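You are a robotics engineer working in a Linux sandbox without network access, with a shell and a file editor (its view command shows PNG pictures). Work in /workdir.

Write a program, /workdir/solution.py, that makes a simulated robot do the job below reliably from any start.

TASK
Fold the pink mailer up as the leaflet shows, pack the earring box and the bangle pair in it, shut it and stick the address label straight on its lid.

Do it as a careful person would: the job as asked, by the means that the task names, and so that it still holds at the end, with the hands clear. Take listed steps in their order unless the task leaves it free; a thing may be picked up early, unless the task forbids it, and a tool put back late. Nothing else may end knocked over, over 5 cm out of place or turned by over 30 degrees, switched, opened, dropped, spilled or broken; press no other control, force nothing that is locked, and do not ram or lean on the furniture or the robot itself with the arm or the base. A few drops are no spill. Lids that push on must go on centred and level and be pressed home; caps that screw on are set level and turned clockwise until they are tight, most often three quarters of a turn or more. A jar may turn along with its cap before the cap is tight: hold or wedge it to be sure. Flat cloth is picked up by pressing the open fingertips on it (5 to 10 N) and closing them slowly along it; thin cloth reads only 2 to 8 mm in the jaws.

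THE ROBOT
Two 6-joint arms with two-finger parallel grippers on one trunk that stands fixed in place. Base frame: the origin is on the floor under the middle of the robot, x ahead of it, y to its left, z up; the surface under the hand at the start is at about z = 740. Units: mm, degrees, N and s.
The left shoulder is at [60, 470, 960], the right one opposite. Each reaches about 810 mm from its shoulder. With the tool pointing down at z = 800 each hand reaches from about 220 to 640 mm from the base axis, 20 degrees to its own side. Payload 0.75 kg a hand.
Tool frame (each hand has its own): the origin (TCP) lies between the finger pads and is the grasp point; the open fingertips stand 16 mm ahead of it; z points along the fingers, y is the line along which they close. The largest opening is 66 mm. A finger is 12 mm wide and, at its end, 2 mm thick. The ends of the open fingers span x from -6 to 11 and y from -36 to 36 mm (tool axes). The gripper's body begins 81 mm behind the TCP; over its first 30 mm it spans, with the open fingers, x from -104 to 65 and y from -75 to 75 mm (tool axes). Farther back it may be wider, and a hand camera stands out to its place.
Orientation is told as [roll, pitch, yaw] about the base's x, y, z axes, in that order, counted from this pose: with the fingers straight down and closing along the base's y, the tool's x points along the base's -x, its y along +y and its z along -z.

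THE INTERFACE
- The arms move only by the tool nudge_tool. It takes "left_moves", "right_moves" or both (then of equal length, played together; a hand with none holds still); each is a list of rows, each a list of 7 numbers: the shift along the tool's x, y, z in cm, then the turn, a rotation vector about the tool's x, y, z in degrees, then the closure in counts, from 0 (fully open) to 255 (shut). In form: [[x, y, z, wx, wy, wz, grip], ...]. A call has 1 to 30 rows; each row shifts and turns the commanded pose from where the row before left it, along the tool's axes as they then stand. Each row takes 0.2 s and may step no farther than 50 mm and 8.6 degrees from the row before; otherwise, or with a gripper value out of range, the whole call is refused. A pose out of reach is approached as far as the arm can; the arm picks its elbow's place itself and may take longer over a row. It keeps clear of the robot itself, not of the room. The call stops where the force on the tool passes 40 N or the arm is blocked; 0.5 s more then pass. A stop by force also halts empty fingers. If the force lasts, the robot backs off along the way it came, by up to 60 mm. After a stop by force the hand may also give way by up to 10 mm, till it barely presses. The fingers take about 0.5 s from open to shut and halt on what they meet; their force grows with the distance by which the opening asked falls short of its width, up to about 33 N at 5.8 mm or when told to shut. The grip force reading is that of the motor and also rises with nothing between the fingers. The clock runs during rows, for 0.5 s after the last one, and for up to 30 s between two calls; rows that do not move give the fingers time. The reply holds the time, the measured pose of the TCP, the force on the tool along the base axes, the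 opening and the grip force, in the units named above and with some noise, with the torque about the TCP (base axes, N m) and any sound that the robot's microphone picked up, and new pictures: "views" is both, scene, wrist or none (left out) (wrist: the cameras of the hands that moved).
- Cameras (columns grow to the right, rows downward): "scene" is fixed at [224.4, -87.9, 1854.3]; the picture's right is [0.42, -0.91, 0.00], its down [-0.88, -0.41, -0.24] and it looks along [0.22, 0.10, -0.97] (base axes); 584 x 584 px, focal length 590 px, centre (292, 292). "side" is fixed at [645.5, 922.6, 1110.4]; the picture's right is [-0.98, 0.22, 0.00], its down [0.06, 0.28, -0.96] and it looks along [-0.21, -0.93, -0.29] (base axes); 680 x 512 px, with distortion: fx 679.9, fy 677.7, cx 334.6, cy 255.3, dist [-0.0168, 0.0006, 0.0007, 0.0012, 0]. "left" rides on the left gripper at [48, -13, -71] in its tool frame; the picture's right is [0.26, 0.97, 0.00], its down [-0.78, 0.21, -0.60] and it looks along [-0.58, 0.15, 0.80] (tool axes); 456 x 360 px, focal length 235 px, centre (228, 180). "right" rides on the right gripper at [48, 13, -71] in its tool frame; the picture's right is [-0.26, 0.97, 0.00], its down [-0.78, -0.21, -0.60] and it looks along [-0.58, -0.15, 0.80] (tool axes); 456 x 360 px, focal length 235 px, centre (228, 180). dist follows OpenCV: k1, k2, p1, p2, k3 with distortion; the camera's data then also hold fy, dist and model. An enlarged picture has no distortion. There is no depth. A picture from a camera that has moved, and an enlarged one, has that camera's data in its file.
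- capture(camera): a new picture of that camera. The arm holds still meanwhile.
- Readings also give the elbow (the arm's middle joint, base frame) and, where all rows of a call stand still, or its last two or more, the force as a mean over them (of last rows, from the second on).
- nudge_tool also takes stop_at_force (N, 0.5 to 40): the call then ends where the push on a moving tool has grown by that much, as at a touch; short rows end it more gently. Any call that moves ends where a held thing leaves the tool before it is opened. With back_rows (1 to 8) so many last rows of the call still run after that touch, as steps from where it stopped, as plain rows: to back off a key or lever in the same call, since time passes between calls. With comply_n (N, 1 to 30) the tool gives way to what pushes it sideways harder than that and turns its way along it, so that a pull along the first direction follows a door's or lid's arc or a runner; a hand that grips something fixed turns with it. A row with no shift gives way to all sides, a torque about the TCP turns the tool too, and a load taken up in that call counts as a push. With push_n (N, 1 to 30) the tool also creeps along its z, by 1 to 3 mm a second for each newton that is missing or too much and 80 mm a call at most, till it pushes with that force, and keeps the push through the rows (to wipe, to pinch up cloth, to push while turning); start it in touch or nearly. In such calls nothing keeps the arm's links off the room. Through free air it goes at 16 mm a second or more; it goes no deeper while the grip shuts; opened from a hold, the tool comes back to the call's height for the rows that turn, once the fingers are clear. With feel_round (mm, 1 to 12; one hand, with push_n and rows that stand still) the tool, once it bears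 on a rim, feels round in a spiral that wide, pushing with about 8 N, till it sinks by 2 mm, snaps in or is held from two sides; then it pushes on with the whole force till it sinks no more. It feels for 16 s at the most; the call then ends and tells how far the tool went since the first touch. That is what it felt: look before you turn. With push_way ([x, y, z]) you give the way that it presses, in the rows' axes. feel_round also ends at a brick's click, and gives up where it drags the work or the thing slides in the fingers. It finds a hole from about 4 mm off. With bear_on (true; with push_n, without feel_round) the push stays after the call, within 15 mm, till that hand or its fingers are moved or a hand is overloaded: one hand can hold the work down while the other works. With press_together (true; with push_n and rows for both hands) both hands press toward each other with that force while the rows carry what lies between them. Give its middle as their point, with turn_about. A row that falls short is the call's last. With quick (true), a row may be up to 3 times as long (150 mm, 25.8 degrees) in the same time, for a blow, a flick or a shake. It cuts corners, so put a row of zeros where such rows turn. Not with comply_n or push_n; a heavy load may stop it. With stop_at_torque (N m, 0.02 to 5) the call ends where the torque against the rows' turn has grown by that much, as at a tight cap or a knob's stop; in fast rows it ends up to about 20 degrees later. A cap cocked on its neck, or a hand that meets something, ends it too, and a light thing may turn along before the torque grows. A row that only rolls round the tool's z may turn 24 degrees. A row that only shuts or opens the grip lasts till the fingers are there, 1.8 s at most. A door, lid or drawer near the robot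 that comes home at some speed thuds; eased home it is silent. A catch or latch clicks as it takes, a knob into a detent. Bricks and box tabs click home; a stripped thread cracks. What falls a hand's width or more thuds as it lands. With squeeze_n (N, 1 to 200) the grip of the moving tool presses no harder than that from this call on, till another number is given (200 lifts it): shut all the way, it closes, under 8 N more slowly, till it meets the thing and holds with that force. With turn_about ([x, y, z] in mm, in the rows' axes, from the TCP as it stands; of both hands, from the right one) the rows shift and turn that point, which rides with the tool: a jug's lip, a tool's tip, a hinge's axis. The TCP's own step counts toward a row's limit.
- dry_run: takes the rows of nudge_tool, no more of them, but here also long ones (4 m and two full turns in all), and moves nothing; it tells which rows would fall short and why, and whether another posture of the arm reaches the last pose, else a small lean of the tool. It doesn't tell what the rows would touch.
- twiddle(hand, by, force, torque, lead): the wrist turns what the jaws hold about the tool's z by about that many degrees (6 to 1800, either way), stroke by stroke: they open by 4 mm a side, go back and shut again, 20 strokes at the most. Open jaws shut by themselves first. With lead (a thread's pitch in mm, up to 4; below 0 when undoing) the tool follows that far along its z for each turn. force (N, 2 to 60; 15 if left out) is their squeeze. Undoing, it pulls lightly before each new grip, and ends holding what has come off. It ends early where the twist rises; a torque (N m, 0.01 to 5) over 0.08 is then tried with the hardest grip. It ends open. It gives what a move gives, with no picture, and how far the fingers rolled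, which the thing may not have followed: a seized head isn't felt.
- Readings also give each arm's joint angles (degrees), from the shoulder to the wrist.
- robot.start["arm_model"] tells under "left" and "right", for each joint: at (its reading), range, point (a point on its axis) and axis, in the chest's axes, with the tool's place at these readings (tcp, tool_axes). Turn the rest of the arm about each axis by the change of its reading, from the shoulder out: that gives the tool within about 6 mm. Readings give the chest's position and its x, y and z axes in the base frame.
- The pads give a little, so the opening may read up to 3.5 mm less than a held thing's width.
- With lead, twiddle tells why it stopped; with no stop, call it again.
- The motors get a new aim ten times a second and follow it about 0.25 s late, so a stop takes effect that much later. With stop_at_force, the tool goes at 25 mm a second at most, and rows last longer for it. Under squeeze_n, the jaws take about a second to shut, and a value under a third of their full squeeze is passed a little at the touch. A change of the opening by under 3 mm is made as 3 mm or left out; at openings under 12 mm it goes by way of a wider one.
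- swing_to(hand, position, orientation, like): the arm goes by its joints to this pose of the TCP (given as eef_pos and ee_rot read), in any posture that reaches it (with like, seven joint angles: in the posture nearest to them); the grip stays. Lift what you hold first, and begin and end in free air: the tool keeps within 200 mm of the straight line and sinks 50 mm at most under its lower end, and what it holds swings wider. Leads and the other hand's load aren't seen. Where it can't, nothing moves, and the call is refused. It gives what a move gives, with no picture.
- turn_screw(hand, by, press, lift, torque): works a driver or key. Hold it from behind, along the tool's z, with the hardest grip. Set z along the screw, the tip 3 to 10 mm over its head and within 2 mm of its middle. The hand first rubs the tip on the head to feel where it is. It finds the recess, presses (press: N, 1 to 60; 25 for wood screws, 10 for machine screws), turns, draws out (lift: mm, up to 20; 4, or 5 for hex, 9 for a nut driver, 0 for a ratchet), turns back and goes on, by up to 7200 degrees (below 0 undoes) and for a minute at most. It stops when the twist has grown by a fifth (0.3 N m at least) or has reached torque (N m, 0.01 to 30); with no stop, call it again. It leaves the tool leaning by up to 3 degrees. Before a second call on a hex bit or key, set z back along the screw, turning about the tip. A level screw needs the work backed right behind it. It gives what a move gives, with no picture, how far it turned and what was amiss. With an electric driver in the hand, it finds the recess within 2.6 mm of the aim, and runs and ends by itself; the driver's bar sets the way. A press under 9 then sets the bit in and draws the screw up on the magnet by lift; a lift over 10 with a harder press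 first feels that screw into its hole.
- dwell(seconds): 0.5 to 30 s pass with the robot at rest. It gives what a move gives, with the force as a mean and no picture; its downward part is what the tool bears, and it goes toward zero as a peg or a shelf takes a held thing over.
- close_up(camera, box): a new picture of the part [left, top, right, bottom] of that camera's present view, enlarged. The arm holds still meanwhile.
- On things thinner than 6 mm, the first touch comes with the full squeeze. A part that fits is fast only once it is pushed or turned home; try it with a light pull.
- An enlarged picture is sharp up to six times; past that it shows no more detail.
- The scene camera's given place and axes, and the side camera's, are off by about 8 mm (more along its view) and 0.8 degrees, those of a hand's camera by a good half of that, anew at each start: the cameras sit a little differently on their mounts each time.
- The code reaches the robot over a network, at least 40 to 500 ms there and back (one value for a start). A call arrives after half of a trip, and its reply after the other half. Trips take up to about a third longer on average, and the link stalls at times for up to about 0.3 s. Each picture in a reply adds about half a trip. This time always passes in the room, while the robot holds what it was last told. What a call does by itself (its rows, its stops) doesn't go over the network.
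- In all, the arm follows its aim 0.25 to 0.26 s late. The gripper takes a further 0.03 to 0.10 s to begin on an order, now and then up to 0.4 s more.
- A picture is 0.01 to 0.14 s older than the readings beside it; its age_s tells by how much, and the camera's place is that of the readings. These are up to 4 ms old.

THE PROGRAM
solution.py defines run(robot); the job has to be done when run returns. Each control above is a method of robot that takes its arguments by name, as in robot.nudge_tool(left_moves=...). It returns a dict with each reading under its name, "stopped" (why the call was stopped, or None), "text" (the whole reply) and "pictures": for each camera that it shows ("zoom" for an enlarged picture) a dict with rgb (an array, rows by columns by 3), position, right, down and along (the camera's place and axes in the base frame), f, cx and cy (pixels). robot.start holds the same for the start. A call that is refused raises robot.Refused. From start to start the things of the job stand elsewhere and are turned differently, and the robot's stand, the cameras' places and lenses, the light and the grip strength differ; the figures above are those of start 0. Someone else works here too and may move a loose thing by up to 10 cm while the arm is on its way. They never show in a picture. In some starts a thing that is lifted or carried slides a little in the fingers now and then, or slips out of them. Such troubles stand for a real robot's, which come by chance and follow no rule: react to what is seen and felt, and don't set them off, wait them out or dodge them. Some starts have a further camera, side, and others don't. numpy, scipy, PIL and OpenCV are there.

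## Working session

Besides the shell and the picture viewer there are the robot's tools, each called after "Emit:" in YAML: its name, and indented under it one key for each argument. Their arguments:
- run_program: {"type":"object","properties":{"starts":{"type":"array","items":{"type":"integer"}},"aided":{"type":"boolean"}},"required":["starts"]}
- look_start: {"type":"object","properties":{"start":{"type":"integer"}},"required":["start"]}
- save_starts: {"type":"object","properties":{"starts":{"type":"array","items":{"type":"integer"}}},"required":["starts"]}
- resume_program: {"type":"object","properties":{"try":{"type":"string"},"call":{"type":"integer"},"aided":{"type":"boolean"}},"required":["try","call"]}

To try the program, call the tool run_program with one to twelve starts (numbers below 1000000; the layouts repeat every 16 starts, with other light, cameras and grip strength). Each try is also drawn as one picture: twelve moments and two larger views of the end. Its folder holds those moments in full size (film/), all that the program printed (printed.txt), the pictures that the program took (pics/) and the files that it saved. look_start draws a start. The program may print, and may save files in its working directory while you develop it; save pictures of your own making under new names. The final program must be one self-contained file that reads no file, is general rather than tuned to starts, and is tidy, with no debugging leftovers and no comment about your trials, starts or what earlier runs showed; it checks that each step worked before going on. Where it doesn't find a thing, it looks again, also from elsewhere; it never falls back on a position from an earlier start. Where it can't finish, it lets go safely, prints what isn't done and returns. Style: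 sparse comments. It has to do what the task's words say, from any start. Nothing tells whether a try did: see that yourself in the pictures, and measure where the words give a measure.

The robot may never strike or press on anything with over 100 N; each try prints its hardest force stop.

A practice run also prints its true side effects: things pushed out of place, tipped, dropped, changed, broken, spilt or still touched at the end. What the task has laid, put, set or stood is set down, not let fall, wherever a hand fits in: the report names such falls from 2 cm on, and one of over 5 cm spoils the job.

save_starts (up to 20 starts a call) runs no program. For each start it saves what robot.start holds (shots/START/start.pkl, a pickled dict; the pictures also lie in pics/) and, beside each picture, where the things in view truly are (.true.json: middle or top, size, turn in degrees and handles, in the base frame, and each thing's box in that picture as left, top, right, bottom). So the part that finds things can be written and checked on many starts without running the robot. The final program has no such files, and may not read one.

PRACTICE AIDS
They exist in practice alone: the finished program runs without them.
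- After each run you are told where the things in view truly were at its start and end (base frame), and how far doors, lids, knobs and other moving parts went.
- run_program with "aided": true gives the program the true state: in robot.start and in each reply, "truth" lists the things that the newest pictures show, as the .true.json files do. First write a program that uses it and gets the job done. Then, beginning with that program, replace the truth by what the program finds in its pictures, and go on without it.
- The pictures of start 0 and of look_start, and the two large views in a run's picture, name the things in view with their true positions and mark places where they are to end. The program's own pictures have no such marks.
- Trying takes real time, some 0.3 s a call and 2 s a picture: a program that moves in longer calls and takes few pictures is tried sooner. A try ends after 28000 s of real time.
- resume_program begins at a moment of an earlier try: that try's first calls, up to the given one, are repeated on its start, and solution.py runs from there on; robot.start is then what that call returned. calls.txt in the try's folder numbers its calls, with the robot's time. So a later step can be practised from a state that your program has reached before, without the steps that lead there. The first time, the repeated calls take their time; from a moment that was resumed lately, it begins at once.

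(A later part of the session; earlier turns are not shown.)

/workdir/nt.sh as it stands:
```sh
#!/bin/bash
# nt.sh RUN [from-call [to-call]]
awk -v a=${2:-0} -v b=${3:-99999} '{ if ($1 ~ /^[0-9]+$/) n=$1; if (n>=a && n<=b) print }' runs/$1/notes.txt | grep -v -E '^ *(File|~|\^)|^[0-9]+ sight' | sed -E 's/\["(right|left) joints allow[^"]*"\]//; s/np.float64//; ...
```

```bash
cd /workdir && cat src/e_job.py src/z_main.py
```

```text
# ---------------------------------------------------------------- the job

PLATE = 178.0
GOODS = EARRING_BOX, BANGLES
HAND_OUTLINE = rim(np.array([(x, y, -97) for y, x in both_halves([(22, -116), (75, -38), (75, 38), (25, 65)])]), 10)[0]
LEANING = axes([0, sind(16), -cosd(16)], Y)

Grip = namedtuple("Grip", "point gap width turns x")
GRIPS = {EARRING_BOX.name: Grip(point=[0, 2, 5], gap=OPEN, width=49, turns=90, x=17),
         BANGLES.name: Grip(point=[28.3, 2, 8], gap=28, width=4, turns=15, x=-29.5)}


def holding(shape, place, gap):
    """The grip on one of the goods: the jaws along the place's x, and leaning away from an open lid behind it."""
    return Pose(place.at(GRIPS[shape.name].point), place.R @ LEANING, gap)


def pinching(label, gap):
    """The grip from the right on the label's near corner."""
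    return Pose(label.at(PINCH), label.R @ axes(slope(14, 11), -Y), gap)


def sighting(arm, blank):
    """Joint angles, with the hand turned in many ways, at which its camera sees the blank."""
    near = unit((arm.shoulder - blank.p) * [1, 1, 0])
    for roll, pitch, yaw, height in [(0, 0, 0, 160), (30, 0, 60, 130), (0, 0, 60, 150), (0, -25, 0, 140),
                                     (0, 0, -60, 150), (30, 0, -30, 130), (40, 0, 0, 110)]:
        R = Rotation.from_euler("xyz", [-arm.side * roll, pitch, -arm.side * yaw], degrees=True).as_matrix() @ DOWN
        gaze = R @ arm.mount[0][:, 2]
        for by in (0, 50, 100, 150):
            with suppress(Trouble):
                q = arm.joints(Pose(blank.at([0, 25, height]) - 0.45 * height * (gaze / -gaze[2] + Z) + by * near, R, OPEN))
                if q[2] > 28:
                    yield q
                    break


class Job:
    def __init__(self, rig):
        self.rig = rig
        self.left, self.right = self.hands = [Hand(self, arm) for arm in rig.arms]
        self.mailer = Mailer(BENCH, 0, SQUARE)
        self.places = {}
        self.board = self.feeder = None

    def steps(self):
        left, right = self.hands
        return [("find the things", self.survey),
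                ("fold the back wall up", self.raise_wall, "back", 305),
                ("fold the front wall up", self.raise_wall, "front", BENCH),
                ("lock the left side wall", self.fold_side, left, right),
                ("lock the right side wall", self.fold_side, right, left),
                ("pack the earring box", self.pack, EARRING_BOX),
                ("pack the bangle pair", self.pack, BANGLES),
                ("fold the lid's right wing", self.fold_right_wing),
                ("fold its tuck flap and left wing", self.fold_left_wing),
                ("shut the lid", self.shut),
                ("lay the label on the lid", self.lay_label),
                ("press the label down", self.press_label)]

    def clear(self):
        for hand in self.hands:
            for _ in range(3):
                with suppress(Trouble):
                    hand.clear()
                    break

    def attempt(self, step, *arguments):
        """Do a step; after trouble, clear the hands and begin it again."""
        for tries_left in (2, 1, 0):
            try:
                return step(*arguments)
            except Trouble:
                note('TROUBLE', traceback.format_exc()[-700:])
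                self.clear()
                if not tries_left:
                    raise

    # ---- looking

    def views(self, hand):
        """Pictures of the table on a hand's side, from ever other places."""
        for x, y in ((280, 510), (230, 280), (430, 400)):
            hand.approach(Pose(np.array([x, y * hand.arm.side, 1020.0]), DOWN, OPEN))
            yield self.rig.overview()
            yield self.rig.look(hand.arm)

    def find(self, shape):
        hand, z = (self.right, FEEDER) if shape is LABEL else (self.left, BOARD)
        for camera in self.views(hand):
            place = find_shape(camera, shape, z)
            if place:
                self.places[shape.name] = place
                return place
        raise Trouble(f"the {shape.name} is not to be seen")

    def close_look(self, shape, place, *reaches):
        """A shape's place near the given one, by the enlarged scene picture; or None."""
        camera = self.rig.overview(place.at(rectangle(70, -70, 70)))
        seen, share = max((locate_shape(camera, shape, place, reach) for reach in reaches), key=lambda fit: fit[1])
        note('close', shape.name, place.own(seen.p), f'{seen.yaw - place.yaw:.1f} s={share:.2f}'); truth_note(self, NCALL[0] - 1)
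        return seen if share > 0.55 else None

    def look(self, spans=None, reach=12.0):
        """Find the mailer again, and how far these creases stand folded."""
        def zoom(mailer):
            lid = 290 if mailer.folds["back"] < 45 else 100
            return self.rig.overview(mailer.at([(side * x, y, z) for side in (1, -1) for x, y, z in
                                                ((230, -130, 0), (230, 100, 0), (230, 60, 230), (100, lid, 0))]))

        if self.mailer.folds["back"] > 45 and self.mailer.folds["outer", -1] < 80:
            spans = {"back": (60, 100)} | (spans or {})
        mailer, share = locate_mailer(zoom(self.mailer), self.mailer, spans, reach)
        if share < 0.66:
            found = find_mailer(self.rig.overview(), self.mailer)
            if found and (norm(found.p - mailer.p) > 6 or abs(wrap(found.yaw - mailer.yaw)) > 4):
                mailer, share = max((mailer, share), locate_mailer(zoom(found), found, spans), key=lambda fit: fit[1])
        self.seen(mailer, spans, share)
        if share < 0.33:
            raise Trouble("the mailer is not to be seen")
        self.mailer = mailer
        return mailer.folds

    def survey(self):
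        """Find the blank, calibrate the arms and cameras on it, and find what stands beside it."""
        rig = self.rig
        parked = {arm: arm.joints(Pose(np.array([280.0, 510 * arm.side, 1020]), DOWN, OPEN), UNTWISTED) for arm in rig.arms}
        for arm, q in parked.items():
            rig.swing(arm, q)
        scene = rig.overview()
        blank = find_mailer(scene, self.mailer) or next(filter(None, (
            find_mailer(camera, self.mailer) for hand in self.hands for camera in self.views(hand))), None)
        if not blank:
            raise Trouble("the flat mailer is not to be seen")
        sights = []
        for arm in rig.arms:
            for q in sighting(arm, blank):
                rig.travel({arm: (q, OPEN)})
                camera, count = locate_hand_camera(rig.look(arm), blank)
                note('sight', count)
                if count > 60:
                    sights.append((arm, arm.q, camera))
            rig.travel({arm: (parked[arm], OPEN)})
        scene = rig.overview()
        later = find_mailer(scene, blank)
        if not later or norm(later.p - blank.p) > 8 or min(sum(seer is arm for seer, *_ in sights) for arm in rig.arms) < 3:
            raise Trouble("the hands' cameras did not see the blank lie still")
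        self.mailer = calibrate(rig.arms, blank, sights)
        rig.scene = locate_camera(scene, self.mailer, (16, 12, 8, 5, 3, 2))[0]
        close = locate_camera(rig.overview(self.mailer.at(rectangle(230, -130, 290))), self.mailer, (4, 3, 2))[0]
        rig.scene = rig.scene._replace(R=close.R, p=close.p)
        box, bangles = (self.find(shape).p for shape in GOODS)
        board = Place(*(box + bangles)[:2] / 2, atand(*(box - bangles)[1::-1]))
        self.board = board.at(rim(rectangle(100, -60, 60))[0])
        self.feeder = self.find(LABEL).at(rim(rectangle(60, -5, 110))[0])
        note('survey', [a.offset for a in rig.arms], [(k, v.p, round(v.yaw)) for k, v in self.places.items()])

    # ---- folding

    def lane(self, x, wish, left, right):
        """The y nearest to the wish where the mailer, at x, has this much room on either side for a hand."""
        def room(points, wide, band):
            return np.where(abs(points[:, 0] - x) < band, wide, 140 if self.mailer.folds["back"] < 45 else 0)

        goods = np.array([self.places[shape.name].p for shape in GOODS if not self.packed(shape)]).reshape(-1, 3)
        low = (self.feeder[:, 1] + room(self.feeder, right, right / 3)).max()
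        high = np.r_[self.board[:, 1] - room(self.board, left, 65), goods[:, 1] - room(goods, left + 70, 160)].min()
        return np.clip(wish, low, high) if low < high else (low + high) / 2

    def stands_at(self, y):
        return abs(self.mailer.x - BENCH) < 15 and abs(self.mailer.y - y) < 12 and abs(self.mailer.yaw - SQUARE) < 5

    def hold(self, hand, y):
        """Take the box by its front wall and draw it square to this y; the other hand helps where it stands askew."""
        if hand.s * wrap(self.mailer.yaw - SQUARE) < -10:
            helper = self.hands[hand is self.left]
            helper.hold_front()
            helper.slide(y)
            helper.let_go()
            self.look()
        hand.hold_front()
        hand.slide(y)

    def set_square(self, y, spans):
        if not self.stands_at(y):
            self.hold(self.right, y)
            self.right.let_go()
            self.look(spans)

    def drag(self, x, y):
        """Slide the blank square to the robot, to this place, under two fingertips."""
        for count in range(5):
            old = self.mailer
            by = np.array([x - old.x, y - old.y, wrap(SQUARE - old.yaw)])
            if (abs(by) < np.array([8, 8, 3]) * (1 + count / 6)).all():
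                return
            by *= min(1, 40 / max(abs(by[2]), 1))

            def spot(side):
                if old.folds["back"] > 45:
                    return [160 * side, 0]
                farthest = max(place.at([104 * side, 0, 0])[0] for place in (old, old.moved(by)))
                return [104 * side, np.clip(385 - farthest, -35, 78)]

            def tips(share, z, force=0):
                place = old.moved(share * by)
                poses = {self.rig.left: Pose(place.at([*spot(-1), z]), axes([0, -cosd(66), -sind(66)], -X), 0),
                         self.rig.right: Pose(place.at([*spot(1), z]), axes([0, cosd(85), -sind(85)], Y), 0)}
                return {arm: arm.pressing(pose, -force * Z) if force else pose for arm, pose in poses.items()}

            self.rig.travel({hand.arm: (hand.prepare([tips(0, 70)[hand.arm]]), 0) for hand in self.hands})
            self.rig.move(tips(0, 8), step=12)
            self.rig.move(tips(0, 3, 4), step=3)
            way = [tips(share, 3, 4) for share in (0.25, 0.5, 0.75, 1)]
            self.rig.move({arm: [poses[arm] for poses in way] for arm in self.rig.arms}, step=8)
            for _ in range(2):
                self.rig.move({arm: shifted(arm.goal, (pose.p - arm.here.p) * [1, 1, 0]) for arm, pose in tips(1, 3).items()})
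            self.mailer = old.moved(by)
            self.rig.move({arm: shifted(arm.here, 50 * Z)._replace(gap=0) for arm in self.rig.arms}, step=14)
            self.rig.travel({hand.arm: (hand.aside(hand.arm.q_goal), 0) for hand in self.hands})
            self.look(reach=30)
        raise Trouble("the blank does not slide into place")

    def fold(self, crease, move, least, expected, spans):
        """Repeat a move till the crease is seen to stay folded by at least this angle."""
        for _ in range(3):
            if self.mailer.folds[crease] < least:
                before = self.mailer
                move()
                self.mailer = self.mailer.folded({crease: expected})
                self.look(spans)
                if norm(self.mailer.p - before.p) > 25 or abs(wrap(self.mailer.yaw - before.yaw)) > 8:
                    raise Trouble("the mailer has shifted")
        if self.mailer.folds[crease] < least:
            raise Trouble("a crease does not stay folded")

    def raise_wall(self, name, x):
        def move():
            self.right.hold_flap()
            self.left.raise_wall(name)
            self.right.leave()

        spans = {name: (0, 125)} | {(name + " ear", s): (-30, 30) for s in (1, -1)}
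        if self.look(spans)[name] < 30:
            self.drag(x, self.lane(x, -20, 242, 234))
        self.fold(name, move, 75, 87, spans)

    def fold_ears(self, hand):
        ears = {1: ("back ear", hand.s), -1: ("front ear", hand.s)}
        for _ in range(8):
            folds = self.look(dict.fromkeys(ears.values(), (-30, 130)))
            end = next((end for end, ear in ears.items() if folds[ear] < 74), None)
            if folds["back"] < 82:
                hand.nudge_back_wall()
                self.mailer = self.mailer.folded({"back": 87})
            elif end:
                hand.fold_ear(end)
                self.mailer = self.mailer.folded({ears[end]: 90})
            else:
                return
            hand.withdraw(0)
        raise Trouble("the ears do not stay folded in")

    def fold_side(self, hand, holder):
        creases = outer, top, _ = [(name, hand.s) for name in ("outer", "top", "inner")]

        def flap(*folds):
            return dict(zip(creases, folds))

        begun, creased = self.mailer.folds[outer] != 0, self.mailer.folds[top] > 40
        seen = self.look(flap((20, 95), (45, 90), (0, 100)) if creased else flap((0, 70), (0, 25), (-5, 45)) if begun else {})
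        room = (-20, 242, 234) if hand is self.left else (20, 110, 318)
        self.hold(holder, self.mailer.y if begun else self.lane(BENCH, *room))
        if not begun:
            self.fold_ears(hand)
        self.mark("ears" + hand.arm.name[0])
        if not creased:
            self.mailer = self.mailer.folded(flap(40, 5, 10))
            folds = [seen[crease] for crease in creases] if seen[outer] > 22 else hand.raise_side()
            hand.crease_side(folds)
            self.mailer = self.mailer.folded(flap(30, 50, 20))
        if self.mailer.y * hand.s > 95:
            hand.withdraw(0)
            holder.slide(80 * hand.s)
            self.look()
        self.mark("lifted" + hand.arm.name[0])
        self.mailer = self.mailer.folded(flap(55, 55, 50))
        if not hand.roll_side():
            raise Trouble("the side wall's tab does not click home")
        self.mailer = self.mailer.folded(flap(90, 80, 100) | dict.fromkeys(
            ["back", "front", ("back ear", hand.s), ("front ear", hand.s)], 89.5))
        holder.let_go()

    # ---- packing

    def packed(self, shape):
        return self.mailer.folds["front"] > 45 and (abs(self.mailer.own(self.places[shape.name].p)[:2]) < [55, 32]).all()

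    def best_grip(self, shape):
        """The thing's place, turned to that of its like sides by which the left hand takes it most easily."""
        arm, place, grip = self.left.arm, self.places[shape.name], GRIPS[shape.name]
        last = arm.joints(holding(shape, self.mailer, 0), UNTWISTED)
        lid = self.mailer.at(np.linspace((-126, 55, 0), (126, 55, 0), 26))
        others = [self.places[other.name].p for other in GOODS if other is not shape]

        def cost(turned):
            pose = holding(shape, turned, 0)
            try:
                joints = [arm.joints(behind(pose, back), UNTWISTED) for back in (0, 65)]
            except Trouble:
                return np.inf
            room = cdist([pose.p + side * grip.gap / 2 * pose.R[:, 1] for side in (1, -1)], others).min()
            body = np.vstack([behind(pose, back).p + HAND_OUTLINE @ pose.R.T for back in (0, 65)])
            return (abs(joints[0] - last)[5] + 20 * max(12 - min(map(arm.slack, joints)), 0) + 10 * max(55 - room, 0)
                    + 10 * max(30 + PLATE - body[:, 0].min(), 0) + 10 * max(30 - cdist(body[:, :2], lid[:, :2]).min(), 0))

        return min((Place(place.x, place.y, place.yaw + more, place.z) for more in range(0, 360, grip.turns)), key=cost)

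    def take(self, shape):
        """Close in on one of the goods and grip it if it is seen to lie where it was; tells whether it is held."""
        hand, arm, grip = self.left, self.left.arm, GRIPS[shape.name]
        expected = self.best_grip(shape)
        hand.approach(behind(holding(shape, expected, OPEN), 65), holding(shape, self.mailer, 0))
        place = find_shape(self.rig.look(arm), shape, BOARD - 5, 10)
        note('seen', shape.name, place and (place.p - expected.p, round(wrap(place.yaw - expected.yaw, 90)), round(place.z)), TRUTH.get(shape.name, {}).get('centre'))
        self.places[shape.name] = place or self.find(shape)
        if not place or norm((place.p - expected.p)[:2]) > 14:
            return False
        pose = holding(shape, self.best_grip(shape), grip.gap)
        hand.move(behind(pose, 28), 10)
        self.rig.settle(arm)
        hand.move(pose)
        if arm.miss[2] < 5:
            hand.move(pose._replace(gap=0), rest=7, squeeze_n=20)
            self.peek("gripped", ("left",))
            if abs(arm.width - grip.width) < 3.5:
                return True
        hand.move([pose, behind(pose, 65)], 10, squeeze_n=200)
        return False

    def put(self, shape):
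        """Carry what the left hand holds into the mailer, set it down and look where it lies."""
        hand, arm, grip = self.left, self.left.arm, GRIPS[shape.name]
        down = holding(shape, Place(*self.mailer.at([grip.x, 6, 0])[:2], self.mailer.yaw, TABLE + CARD), 0)
        high = shifted(down, self.mailer.R @ [0, -8, 88])
        lifted = arm.goal._replace(p=np.r_[arm.goal.p[:2], high.p[2]])
        out = max(self.mailer.own(lifted.p)[0] + 270, 0) * self.mailer.R[:, 0]
        route = [arm.goal, lifted, shifted(lifted, -out), shifted(high, -270 * self.mailer.R[:, 0]), high]
        hand.way_back = route[-2::-1]
        hand.move(route[1:], 12)
        if arm.width > grip.width - 2.5:
            hand.move(shifted(down, 14 * Z), 8)
        if arm.width > grip.width - 2.5:
            self.rig.settle(arm)
            hand.move(shifted(down, -1.5 * Z), 3)
            self.peek("down", ("left",))
            if arm.miss[2] > 12:
                raise Trouble(f"the {shape.name} does not go down into the mailer")
            loose = shifted(down, self.mailer.R @ [-4 * (shape is BANGLES), 0, 0])._replace(gap=grip.width + 9)
            hand.move(loose, 3, rest=2, squeeze_n=200)
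            hand.move([shifted(loose, 30 * Z), shifted(loose, 65 * Z)], 8)
        hand.way_back = []
        hand.move(high._replace(gap=OPEN), 8, squeeze_n=200)
        self.look_in(shape)

    def look_in(self, shape):
        """With the left hand over the mailer, see where one of the goods lies."""
        place = find_shape(self.rig.look(self.left.arm), shape, TABLE + CARD)
        note('lies', shape.name, place and (self.mailer.own(place.p), round(wrap(place.yaw - self.mailer.yaw, 90))), self.mailer.own(TRUTH.get(shape.name, {}).get('centre', [0, 0, 0]))); truth_note(self, NCALL[0] - 1)
        if place:
            self.places[shape.name] = place
        else:
            self.left.leave()
            self.find(shape)

    def push_aside(self, shape):
        """Push the earring box to the mailer's right end."""
        def tips(x, z, gap=0):
            return Pose(self.mailer.at([max(x - 33, -46), np.clip(y, -8, 10), z]), self.mailer.R @ LEANING, gap)

        x, y, _ = self.mailer.own(self.places[shape.name].p)
        self.left.approach(tips(x - 9, 95))
        self.left.move(tips(x - 9, 9), 10)
        self.left.move(tips(38, 9), 3)
        self.left.move([tips(30, 9), tips(30, 70), tips(45, 95, OPEN)], 10)
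        self.look_in(shape)

    def pack(self, shape):
        spans = {"lid": (-6, 20)}
        self.look(spans)
        for _ in range(6):
            if not self.packed(shape):
                self.left.leave()
                self.set_square(max(self.lane(BENCH, self.mailer.y, 170, 135), -38), spans)
                if self.take(shape):
                    self.put(shape)
            elif shape is EARRING_BOX and self.mailer.own(self.places[shape.name].p)[0] < 32:
                self.push_aside(shape)
            else:
                return self.left.leave()
        raise Trouble(f"the {shape.name} is not in the mailer")

    # ---- shutting and labelling

    def fold_right_wing(self):
        spans = {"lid": (-6, 20), ("wing", 1): (-10, 130)}
        self.look(spans)
        self.hold(self.left, self.lane(BENCH, np.clip(self.mailer.y, 10, 90), 100, 350))
        self.look(spans)
        self.fold(("wing", 1), self.right.fold_wing, 82, 92, spans)
        self.left.let_go()

    def fold_left_wing(self):
        spans = {"lid": (-6, 20), "tuck": (-10, 110), ("wing", -1): (-10, 130)}
        self.look(spans)
        self.hold(self.right, np.clip(self.mailer.y, 0, 170))
        self.look(spans)
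        self.fold("tuck", self.left.crease_tuck, 35, 58, spans)
        self.fold(("wing", -1), self.left.fold_wing, 82, 92, spans)
        self.right.let_go()

    def stays_shut(self):
        if self.mailer.folds["lid"] > 80:
            self.look()
            if lies_shut(self.rig.overview(self.mailer.at(rectangle(160, -160, 160))), self.mailer):
                return True
            self.mailer = self.mailer.folded({"lid": 48, "tuck": 70})
        return False

    def shut(self):
        spans = {"lid": (-6, 75), "tuck": (20, 110)}
        if not self.stays_shut():
            self.look(spans)
            self.set_square(np.clip(self.mailer.y, 0, 170), spans)
            self.right.hold_side()
            self.left.tuck_in()
            self.mailer = self.mailer.folded({"lid": 91, "tuck": 89})
            self.right.let_go()
            if not self.stays_shut():
                raise Trouble("the lid does not stay shut")

    def on_lid(self, z):
        """The label's place on the lid, at this height over the table."""
        return Place(*self.mailer.at([22, 0, 0])[:2], self.mailer.yaw, TABLE + z)

    def dab(self, x, y, gap, down=85):
        """The left hand's poses for pressing on this point of the label's place."""
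        tips = self.left.pose(self.mailer.own(self.on_lid(64).at([x, y, 1])) * [-1, 1, 1], slope(down), Y, gap)
        return [shifted(tips, 8 * Z), tips, self.left.pressing(tips, -7 * Z)]

    def take_label(self):
        """Pinch the label where it overhangs its feeder, and draw it off."""
        hand, place = self.right, self.find(LABEL)
        hand.approach(shifted(behind(pinching(place, 26), 45), 65 * Z), pinching(place, 0), pinching(self.on_lid(80), 0))
        hand.move(behind(pinching(place, 26), 40), 10)
        place = self.close_look(LABEL, place, 10)
        if not place:
            raise Trouble("the label is not where it was")
        hand.move(behind(pinching(place, 26), 20))
        self.rig.settle(hand.arm)
        hand.move(pinching(place, 26))
        self.rig.settle(hand.arm)
        hand.move(pinching(place, 0), 3, rest=3)
        self.peek("pinched", (place,))
        hand.way_back = [shifted(pinching(place, 0), 70 * Z), pinching(place, 0)]
        hand.move(shifted(pinching(place, 0), place.R @ [0, -12, 3]), 2)
        hand.move(shifted(pinching(place, 0), place.R @ [0, -30, 30]), 3)
        return place

    def lay_label(self):
        """Hold the label straight over the lid, tack its far end down and slip the fingers off it."""
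        hand, arm = self.right, self.right.arm
        self.look()
        feeder = self.take_label()
        hand.move([shifted(arm.goal, 45 * Z), pinching(self.on_lid(150), 0)], 12)
        if self.close_look(LABEL, feeder, 10):
            hand.way_back = []
            raise Trouble("the label stays on its feeder")
        self.look()
        aim = goal = Place(*self.on_lid(0).at([-1, 3, 0])[:2], self.mailer.yaw, TABLE + 98)
        for _ in range(4):
            hand.move(pinching(aim, 0), 8)
            self.rig.settle(arm)
            seen = self.close_look(HELD_LABEL, goal, 10, 20)
            if not seen or norm(seen.p - goal.p) < 2.5 and abs(seen.yaw - goal.yaw) < 1:
                break
            aim = Place(*(aim.p + goal.p - seen.p)[:2], aim.yaw + goal.yaw - seen.yaw, aim.z)
        low = shifted(pinching(aim, 0), -14 * Z)
        above, *touch = self.dab(-4, 24, 0, 72)
        self.left.approach(shifted(above, 70 * Z))
        self.rig.move({arm: low, self.left.arm: shifted(above, 10 * Z)}, step=10)
        low = shifted(low, self.mailer.R @ [0, 2, -3])
        self.rig.move({arm: low, self.left.arm: touch}, step=3, rest=3)
        hand.way_back = []
        self.peek("tacked", ("right",))
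        loose = shifted(low._replace(gap=14), 6 * Z)
        hand.move(loose, 3, rest=2)
        hand.move(behind(loose, 25), 2)
        hand.withdraw(30)
        self.left.withdraw(60)

    def press_label(self):
        for gap in (34, 0):
            self.look()
            dabs = [self.dab(0, y, gap) for y in (14, 0, -14, -28, 28)]
            self.left.approach(shifted(dabs[0][0], 50 * Z))
            for above, *touch in dabs:
                self.left.move([above, *touch, touch[-1], touch[-1], above], 5)
            self.left.withdraw(60)
        self.look()
        seen = self.close_look(LABEL, self.on_lid(64), 12)
        self.peek("end", (self.on_lid(64),))
        if not seen or abs(seen.yaw - self.mailer.yaw) > 5:
            raise Trouble("the label is not seen to lie straight on the lid")


def run(robot):
    job = Job(Rig(robot))
    steps = job.steps()
    for k, (_, *step) in enumerate(steps):
        try:
            job.attempt(*step)
        except Trouble as trouble:
            print(f"Stopped, because {trouble}. Not done: {'; '.join(name for name, *_ in steps[k:])}.")
            return
    print("The mailer is folded, packed, shut and labelled.")
```

```bash
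cd /workdir && cat q.sh nn.sh; cat runs/067_start219/notes.txt | cut -c1-260 | head -150; ls runs/067_start219
```

```text
#!/bin/bash
# terse notes of a run
./nn.sh "$@" | grep -v -E '^[0-9]+ (pried|released|ear over|drawn|ironed|low|raised|slid|back|free|deep|top over|side pinched|wing |tuck |let go|pressed|off|end|pinched)|^ (return|self\.|q = |arm = |present|reply|r = |raise|move|experiment|note)|^$' | sed -E 's/ LABEL \[[^]]*\] / LABEL /; s/ z \[[0-9., ]*\] size.*//; s/ (Li|Ri|Lt|Rt)=(8[0-5]|9[4-9])//g; s/ B=(89|90|91)//g; s/\| \[.*$//; s/; the commanded pose.*//; s/ T: *$//' | cut -c1-${WW:-170}
#!/bin/bash
# compact notes: truth on the same line
W=400 ./nt.sh "$@" | sed -E 's/ \| R [^T]*$//; s/ (Lw|Rw|lid)=-?[12]\b//g; s/ (Rbe|Rfe)=-[0-9]+//g' | awk '{printf "%s%s", ($2=="T:"?" ":"\n"), $0}' | cut -c1-${WW:-190}; echo
0 == 0 find the things 
6 sight 208
9 sight 141
12 sight 186
15 sight 141
18 sight 170
21 sight 154
24 sight 142
28 sight 190
31 sight 174
34 sight 187
37 sight 172
40 sight 123
43 sight 162
46 sight 128
55 survey [array([1.1, -0.1, 0.3, -2.1, -1.6, -1.4]), array([0.6, 0.1, 0.4, -1.8, -0.6, 2.8])] [('earring box', array([329.7, 410. , 751. ]), -17), ('bangle pair', array([425.9, 368.5, 751. ]), 0), ('address label', array([360.9, -292. , 815. ]), -73)]
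55 == 1 fold the back wall up None
56 look 359 51 -80.0 s=0.95 B=-0 Rbe=0 Lbe=-1 T: | [-1.7 -1.1 1. ] 0 0
67 look 323 18 -86.3 s=0.97 T: | [-0.3 -1.7 2. ] 0 0
76 look 313 12 -88.0 s=0.97 T: | [-1. -1.4 2. ] -0 0
82 pried L [-80. 80.1 44.4] miss [-9.2 9.2 0.6] w 65.9 F [-4 0 2] | R [180.7 -3.7 1.8] miss [-7.8 2.5 8.3] w 0.0 F [-1 0 16] 
83 released L [-106.2 78.4 43.7] miss [0.9 0.4 -0. ] w 65.7 F [4 3 -2] 
101 look 313 10 -88.3 s=0.87 B=87 Rbe=-13 Lbe=-12 T: Lbe=-12 Rbe=-12 Rfe=1 Rw=9 | [-1. -2.1 2. ] 0 0
101 == 2 fold the front wall up None
102 look 313 10 -88.3 s=0.87 B=87 F=-0 Rfe=0 Lfe=2 T: Lbe=-12 Rbe=-12 Rfe=1 Rw=9 | [-1. -2. 2.] 0 0
112 look 361 28 -89.9 s=0.86 B=84 T: Lbe=-12 Rw=9 | [-1.3 -1.8 2. ] -0 0
118 pried L [-75.5 -78.1 43.3] miss [-2.4 3.3 -1.6] w 65.9 F [-2 0 -1] | R [181.3 -3. 1.8] miss [-7.7 3.8 10.2] w 0.0 F [1 -1 21] 
119 released L [-106. -77. 44.] miss [1. 1. 0.3] w 65.9 F [2 1 -1] 
136 look 363 26 -90.8 s=0.90 B=83 F=88 Rfe=-11 Lfe=-12 T: Lbe=-12 Rw=9 | [-1. -1. 2.] 1 0
136 == 3 lock the left side wall None
137 look 363 26 -90.8 s=0.89 B=83 T: Lbe=-12 Rw=9 | [-1.1 -1. 2. ] 1 0
144 look 366 25 -90.7 s=0.88 B=83 Lbe=-12 Lfe=-11 T: B=82 F=89 Lfe=-12 Rbe=-12 Rfe=-12 Rw=9 | [-1.6 -2.2 2. ] 1 0
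149 ear over L [-50.9 38.8 14. ] miss [-0.7 -1.2 -2.4] w 0.0 F [-2 -3 0] | R [31.7 -55.5 48. ] miss [-11.3 5.4 18.3] w 2.5 F [0 0 15] 
153 look 366 25 -90.8 s=0.92 B=77 Lbe=97 Lfe=-12 T: B=76 F=88 Lbe=96 Lfe=-12 Rbe=-12 Rfe=-12 Rw=9 | [-0.7 -2. 2. ] 1 0
160 look 366 25 -90.8 s=0.95 B=88 Lbe=97 Lfe=-11 T: B=87 F=88 Lbe=96 Lfe=-12 lid=2 Rbe=-12 Rfe=-12 Rw=9 | [-0.7 -2. 2. ] 1 0
164 ear over L [-46.9 -37.1 13.7] miss [-0.6 3.5 0.5] w 0.0 F [-1 -1 0] 
168 look 366 25 -90.8 s=0.94 B=88 Lbe=97 Lfe=99 T: B=87 F=88 Lbe=96 Lfe=97 lid=1 Rbe=-12 Rfe=-12 Rw=9 | [-0.8 -1.9 2. ] 1 0
174 pried L [-147.2 -20.4 66.7] miss [-3.8 6.3 5.4] w 65.9 F [-4 0 2] | R [32.4 -54.8 47.7] miss [-10.5 5.8 18. ] w 2.5 F [0 1 16] 
175 released L [-192.1 -22.3 55.6] miss [0. -0.3 0.6] w 65.9 F [2 2 -1] 
178 pried L [-160.7 -24.7 47.3] miss [-1.1 0.5 0.1] w 65.9 F [-1 0 -2] 
180 side pinched L [-160.7 -21.7 40.7] miss [0. 0.3 0.5] w 2.1 F [1 2 0] 
181 raised L [-128.6 -22.5 86.6] miss [-0.4 -0.5 0.6] w 2.1 F [1 1 0] 
182 slid L [-132.8 -22.8 47.3] miss [-0.4 -0.8 0.1] w 46.8 F [-2 -2 1] 
184  T: B=86 F=89 Lbe=96 Lfe=97 Li=11 Lw=1 Lo=36 Lt=1 Rbe=-12 Rfe=-12 | [-0.8 -1.9 2. ] -0 0
185 deep L [-128.2 -22.5 50. ] miss [-1.8 -0.5 -0.5] w 2.5 F [-3 -3 2] 
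186  T: B=86 F=89 Lbe=96 Lfe=97 Li=12 Lw=1 Lo=47 Lt=11 Rbe=-12 Rfe=-12 | [-0.8 -1.9 1. ] -0 0
188 top over L [-145.4 -21.5 12.1] miss [-0. 0.5 1.7] w 2.3 F [-3 -2 2] 
190  T: B=86 F=89 Lbe=96 Lfe=97 Li=10 Lw=1 Lo=6 Lt=89 Rbe=-12 Rfe=-12 | [0.2 -1.9 1. ] -0 0
191 back L [-132.4 -22. 44.8] miss [-0.9 0. 0.4] w 2.3 F [3 2 -2] 
192  T: B=86 F=89 Lbe=96 Lfe=97 Li=6 Lw=1 Lo=39 Lt=48 Rbe=-12 Rfe=-12 | [0.2 -1.9 2. ] -0 0
193 free L [-132.3 -21.6 119. ] miss [-0.8 0.4 -0.4] w 24.4 F [0 0 -2] 
195  T: B=86 F=89 Lbe=96 Lfe=97 Li=8 Lw=1 Lo=28 Lt=48 Rbe=-12 Rfe=-12 | [-0.8 -1.9 2. ] -0 0
200 drawn L [-88.6 -21.5 53.2] miss [2.3 0.5 0.8] w 59.0 F [-2 -3 2] 
201 ironed L [-72.1 -21.5 44.6] miss [2.5 3.6 3.9] w 34.2 F [0 -1 3] 
202 low L [-70. -16.4 10.3] miss [-1.4 2.6 1.3] w 32.1 F [-4 -2 5] 
203  SOUND ['stopped in row 10 (left hand): the held thing left the tool; the commanded pose is now the measured one']
206 squeezed L [-81.2 -19.4 9.1] miss [0.2 0.7 6.5] w 9.0 F [-4 -3 15] 
208  SOUND ['heard: click']
209 squeezed L [-80.4 -16.1 7.9] miss [1. 4. 5.2] w 9.7 F [-1 0 8] 
213 == 4 lock the right side wall 540.0
214 look 364 25 -90.4 s=0.84 T: Lw=1 Lt=80 Rbe=-12 Rfe=-12 Rw=9 | [-1.1 -0.3 1. ] 0 0
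225 look 361 115 -90.0 s=0.85 Rbe=-13 Rfe=-11 T: B=88 F=89 Lbe=90 Lfe=90 Li=99 Lw=1 Lo=90 Lt=80 Rfe=-12 | [-1.5 -1.4 2. ] 0 0
232 ear over L [-35.1 -52.2 47.4] miss [5.5 6.2 11.1] w 2.3 F [1 0 14] | R [50.3 38. 15.6] miss [-1.7 -3.2 -0.8] w 0.0 F [2 -2 2] 
236 look 362 117 -89.8 s=0.72 Rbe=101 Rfe=-11 T: B=90 F=90 Lbe=90 Lfe=90 Li=99 Lw=1 Lo=90 Lt=80 Rbe=101 Rfe=-12 | [-1.2 -2.5 2. ] 1 0
241 ear over R [46.7 -40.2 15.3] miss [1.5 3.8 1.9] w 0.0 F [2 -1 1] 
245 look 362 117 -89.7 s=0.71 Rbe=102 Rfe=98 T: B=90 F=90 Lbe=90 Lfe=90 Li=99 Lw=1 Lo=90 Lt=80 Rbe=101 Rfe=96 | [-1.9 -2.1 2. ] 1 0
250 pried L [-34.7 -52.7 47.1] miss [4.6 6.2 10.8] w 2.3 F [1 -1 16] | R [148.4 -25.9 59.5] miss [4.8 3.3 -0.7] w 65.9 F [5 -1 1] 
251 released R [192.6 -21.5 55. ] miss [0.5 0.5 -0.1] w 65.5 F [-2 2 -1] 
255 pried R [160.9 -24.4 47.1] miss [2.2 3.9 -1. ] w 65.9 F [2 0 -1] 
257 side pinched R [156.5 -21.6 41.9] miss [-4.2 0.4 1.6] w 2.1 F [-5 2 0] 
258 raised L [-35.9 -52.1 46.9] miss [3.4 6.9 10.5] w 2.3 F [-1 -2 17] | R [128.3 -21.4 80.9] miss [0.1 0.6 -5.2] w 2.1 F [-6 2 -6] 
258 INJECT after
258 TROUBLE Traceback (most recent call last):
 File "solution.py", line 1348, in attempt
 return step(*arguments)
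 File "solution.py", line 1556, in fold_side
 hand.crease_side(folds)
 ~~~~~~~~~~~~~~~~^^^^^^^
 File "solution.py", line 2023, in crease
 note('INJECT after'); raise Trouble('injected')
       ^^^^^^^^^^^^^^^^^^^^^^^^^
<run_path>.Trouble: injected

267 look 364 134 -90.5 s=0.80 Ro=30 Rt=2 Ri=18 T: Lbe=90 Lw=1 Lo=90 Lt=80 Ri=3 Rw=11 Ro=30 Rt=16 | [-2. -3. 1.] 0 0
275 slid L [-36. -52.3 44.2] miss [4.1 4.8 7.2] w 2.3 F [0 1 13] | R [147.7 -22.3 30.3] miss [0.3 -0.3 0.6] w 50.0 F [3 -1 0] 
277  T: F=90 Lbe=90 Lfe=90 Li=99 Lo=90 Lt=80 Rbe=100 Rfe=96 Ri=3 Ro=30 Rt=16 | [-1. -1. 2.] 0 1
278 deep R [140.2 -21.9 35.4] miss [1.4 0.1 0.3] w 3.6 F [5 -4 4] 
279  T: F=89 Lbe=90 Lfe=90 Li=99 Lo=90 Lt=80 Rbe=100 Rfe=96 Ri=8 Ro=31 Rt=25 | [-1. -2. 2.] 0 0
281 top over L [-36.8 -52.5 44.1] miss [3.3 4.5 7.2] w 2.3 F [-1 0 13] | R [143.8 -21. 14.4] miss [-1.5 1. 3.9] w 2.3 F [3 -2 2] 
283  T: F=90 Lbe=89 Lfe=90 Li=99 Lo=90 Lt=80 Rbe=100 Rfe=96 Ri=4 Ro=10 Rt=88 | [-2. -2. 2.] 0 0
284 back R [132.2 -21. 42.6] miss [0.7 1. -1.8] w 2.3 F [-7 4 -3] 
285  T: F=90 Lbe=89 Lfe=90 Li=99 Lo=90 Lt=80 Rbe=100 Rfe=96 Ri=2 Ro=38 Rt=50 | [-2. -2. 2.] 0 0
286 free R [132.9 -20.4 118.8] miss [1.4 1.6 -0.6] w 24.4 F [-1 1 -2] 
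288  T: B=88 F=90 Lbe=89 Lfe=90 Li=99 Lo=90 Lt=80 Rfe=96 Ri=2 Rw=11 Rt=49 | [-2. -2. 2.] 0 0
293 look 362 78 -90.1 s=0.70 T: B=88 F=90 Lbe=89 Lfe=90 Li=99 Lw=1 Lo=90 Lt=80 lid=-1 Rbe=100 Rfe=96 | [-1.7 -2.2 2. ] 1 1
296 drawn L [-41.6 -50.5 43.7] miss [1.3 8.9 8.7] w 2.5 F [-3 1 13] | R [89.8 -21. 55.1] miss [-1.2 1. 2.8] w 59.0 F [2 -1 2] 
297 ironed R [74.1 -15.7 55.8] miss [-1.3 9.5 17. ] w 37.6 F [14 -6 18] 
298  SOUND ['stopped in row 12 (right hand): the force on the tool passed its limit at 40 N (the readings are from after the stop); the commanded pose is now the measured one']
298 TROUBLE }, step=step, **options)
 ~~~~~~~~~~~~~^^^^^^^^^^^^^^^^^^^^^^^^^^^^^^^^^^^^^^^
 File "solution.py", line 340, in move
 self.play({arm: track[1:] + track[-1:] * rest for arm, track in tracks.items()}, **options)
 ~~~~~~~~~^^^^^^^^^^^^^^^^^^^^^^^^^^^^^^^^^^^^^^^^^^^^^^^^^^^^^^^^^^^^^^^^^^^^^^^^^^^^^^^^^^
 File "solution.py", line 2008, in _checked
 return _play(self, tracks, **k)
 File "solution.py", line 320, in play
 raise Trouble(f"the arm was stopped: {reply['stopped']}")
<run_path>.Trouble: the arm was stopped: stopped in row 12 (right hand): the force on the tool passed its limit at 40 N (the readings are from after the stop); the commanded pose is now the measured one

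308 look 369 96 -87.8 s=0.64 Ro=55 Rt=55 Ri=51 T: B=91 Lbe=90 Lfe=90 Li=98 Lw=1 Lo=90 Lt=81 lid=-5 | [-0.9 -2.6 1. ] 1 0
319 look 364 81 -90.0 s=0.62 T: B=91 F=90 Lbe=90 Lfe=90 Li=98 Lw=1 Lo=90 Lt=81 lid=-5 Rfe=96 Ri=51 | [-1.5 -1.4 2. ] 1 1
322 drawn L [-33. -54.1 48.3] miss [6.8 7.5 13.4] w 2.3 F [-1 0 16] | R [91.9 -23.4 52.3] miss [0.9 -1.4 0. ] w 56.3 F [3 -1 1] ['stops so far: 1, the hardest at 40 N']
323 ironed L [-34.6 -51.6 47.8] miss [5.2 10. 12.8] w 2.5 F [-3 2 16] | R [76.2 -17.3 52.7] miss [0.8 7.9 13.9] w 43.5 F [15 -6 16] ['stops so far: 1, the hardest at 40 N']
324  SOUND ['stopped in row 12 (right hand): the force on the tool passed its limit at 41 N (the readings are from after the stop); the commanded pose is now the measured one']
324 TROUBLE }, step=step, **options)
 ~~~~~~~~~~~~~^^^^^^^^^^^^^^^^^^^^^^^^^^^^^^^^^^^^^^^
 File "solution.py", line 340, in move
 self.play({arm: track[1:] + track[-1:] * rest for arm, track in tracks.items()}, **options)
 ~~~~~~~~~^^^^^^^^^^^^^^^^^^^^^^^^^^^^^^^^^^^^^^^^^^^^^^^^^^^^^^^^^^^^^^^^^^^^^^^^^^^^^^^^^^
 File "solution.py", line 2008, in _checked
 return _play(self, tracks, **k)
 File "solution.py", line 320, in play
 raise Trouble(f"the arm was stopped: {reply['stopped']}")
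<run_path>.Trouble: the arm was stopped: stopped in row 12 (right hand): the force on the tool passed its limit at 41 N (the readings are from after the stop); the commanded pose is now the measured one

325  TIGHT {'hands': 18}
332 Traceback (most recent call last):
 File "solution.py", line 1949, in run
 experiment(job)
 ~~~~~~~~~~^^^^^
 File "solution.py", line 2039, in experiment
 note('==',k,name,LOG[-1]['reply'].get('t') if LOG else ''); job.mark(f's{k}'); job.attempt(*step)
                     ~~~~~~~~~~~^^^^^^^
 File "solution.py", line 1348, in attempt
 return step(*arguments)
 File "solution.py", line 1564, in fold_side
 if not hand.roll_side():
   ~~~~~~~~~~~~~~^^
 File "solution.py", line 1165, in roll_side
 self.move([drawing(90, 90, 45, 38, 75, 39), drawing(90, 90, 56, 38, 82, 32), squeezing(26, 32), squeezing(9, 34)], 6)
 ~~~~~~~~~^^^^^^^^^^^^^^^^^^^^^^^^^^^^^^^^^^^^^^^^^^^^^^^^^^^^^^^^^^^^^^^^^^^^^^^^^^^^^^^^^^^^^^^^^^^^^^^^^^^^^^^^^^^^
 File "solution.py", line 2032, in move
 _move(self,way,step,**o)
 ~~~~~^^^^^^^^^^^^^^^^^^^
 File "solution.py", line 895, in move
 self.rig.move({self.arm: way}, step=step, **options)
 ~~~~~~~~~~~~~^^^^^^^^^^^^^^^^^^^^^^^^^^^^^^^^^^^^^^^
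 File "solution.py", line 340, in move
 self.play({arm: track[1:] + track[-1:] * rest for arm, track in tracks.items()}, **options)
 ~~~~~~~~~^^^^^^^^^^^^^^^^^^^^^^^^^^^^^^^^^^^^^^^^^^^^^^^^^^^^^^^^^^^^^^^^^^^^^^^^^^^^^^^^^^
calls.txt
film
film.png
log.pkl
notes.txt
pics
printed.txt
solution.py
state_earsl.pkl
state_earsr.pkl
state_end.pkl
state_liftedl.pkl
state_liftedr.pkl
state_s0.pkl
state_s1.pkl
state_s2.pkl
state_s3.pkl
state_s4.pkl
states.txt
```

```bash
cd /workdir && ls runs/067_start219/pics | tail -40; cat t24.py; cat runs/067_start219/states.txt
```

```text
235_left.json
235_left.png
236_zoom.json
236_zoom.png
257_zoom.json
257_zoom.png
269_zoom.json
269_zoom.png
281_zoom.json
281_zoom.png
291_zoom.json
291_zoom.png
314_zoom.json
314_zoom.png
324_right.json
324_right.png
325_zoom.json
325_zoom.png
327_right.json
327_right.png
330_right.json
330_right.png
331_zoom.json
331_zoom.png
333_right.json
333_right.png
335_right.json
335_right.png
336_zoom.json
336_zoom.png
342_zoom.json
342_zoom.png
357_zoom.json
357_zoom.png
358_scene.json
358_scene.png
368_zoom.json
368_zoom.png
369_scene.json
369_scene.png
from off import *
S=shots(sys.argv[1]); a,b=int(sys.argv[2]),int(sys.argv[3])
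ims=[cam.rgb for e,c,cam in S if a<=e['n']<=b and c!='scene']
print([(e['n'],c) for e,c,cam in S if a<=e['n']<=b])
tile(ims[:6],3,420)
s0 0
s1 55
s2 101
s3 136
earsl 168
liftedl 195
s4 213
earsr 245
earsr 272
liftedr 293
earsr 313
liftedr 319
end 332
```

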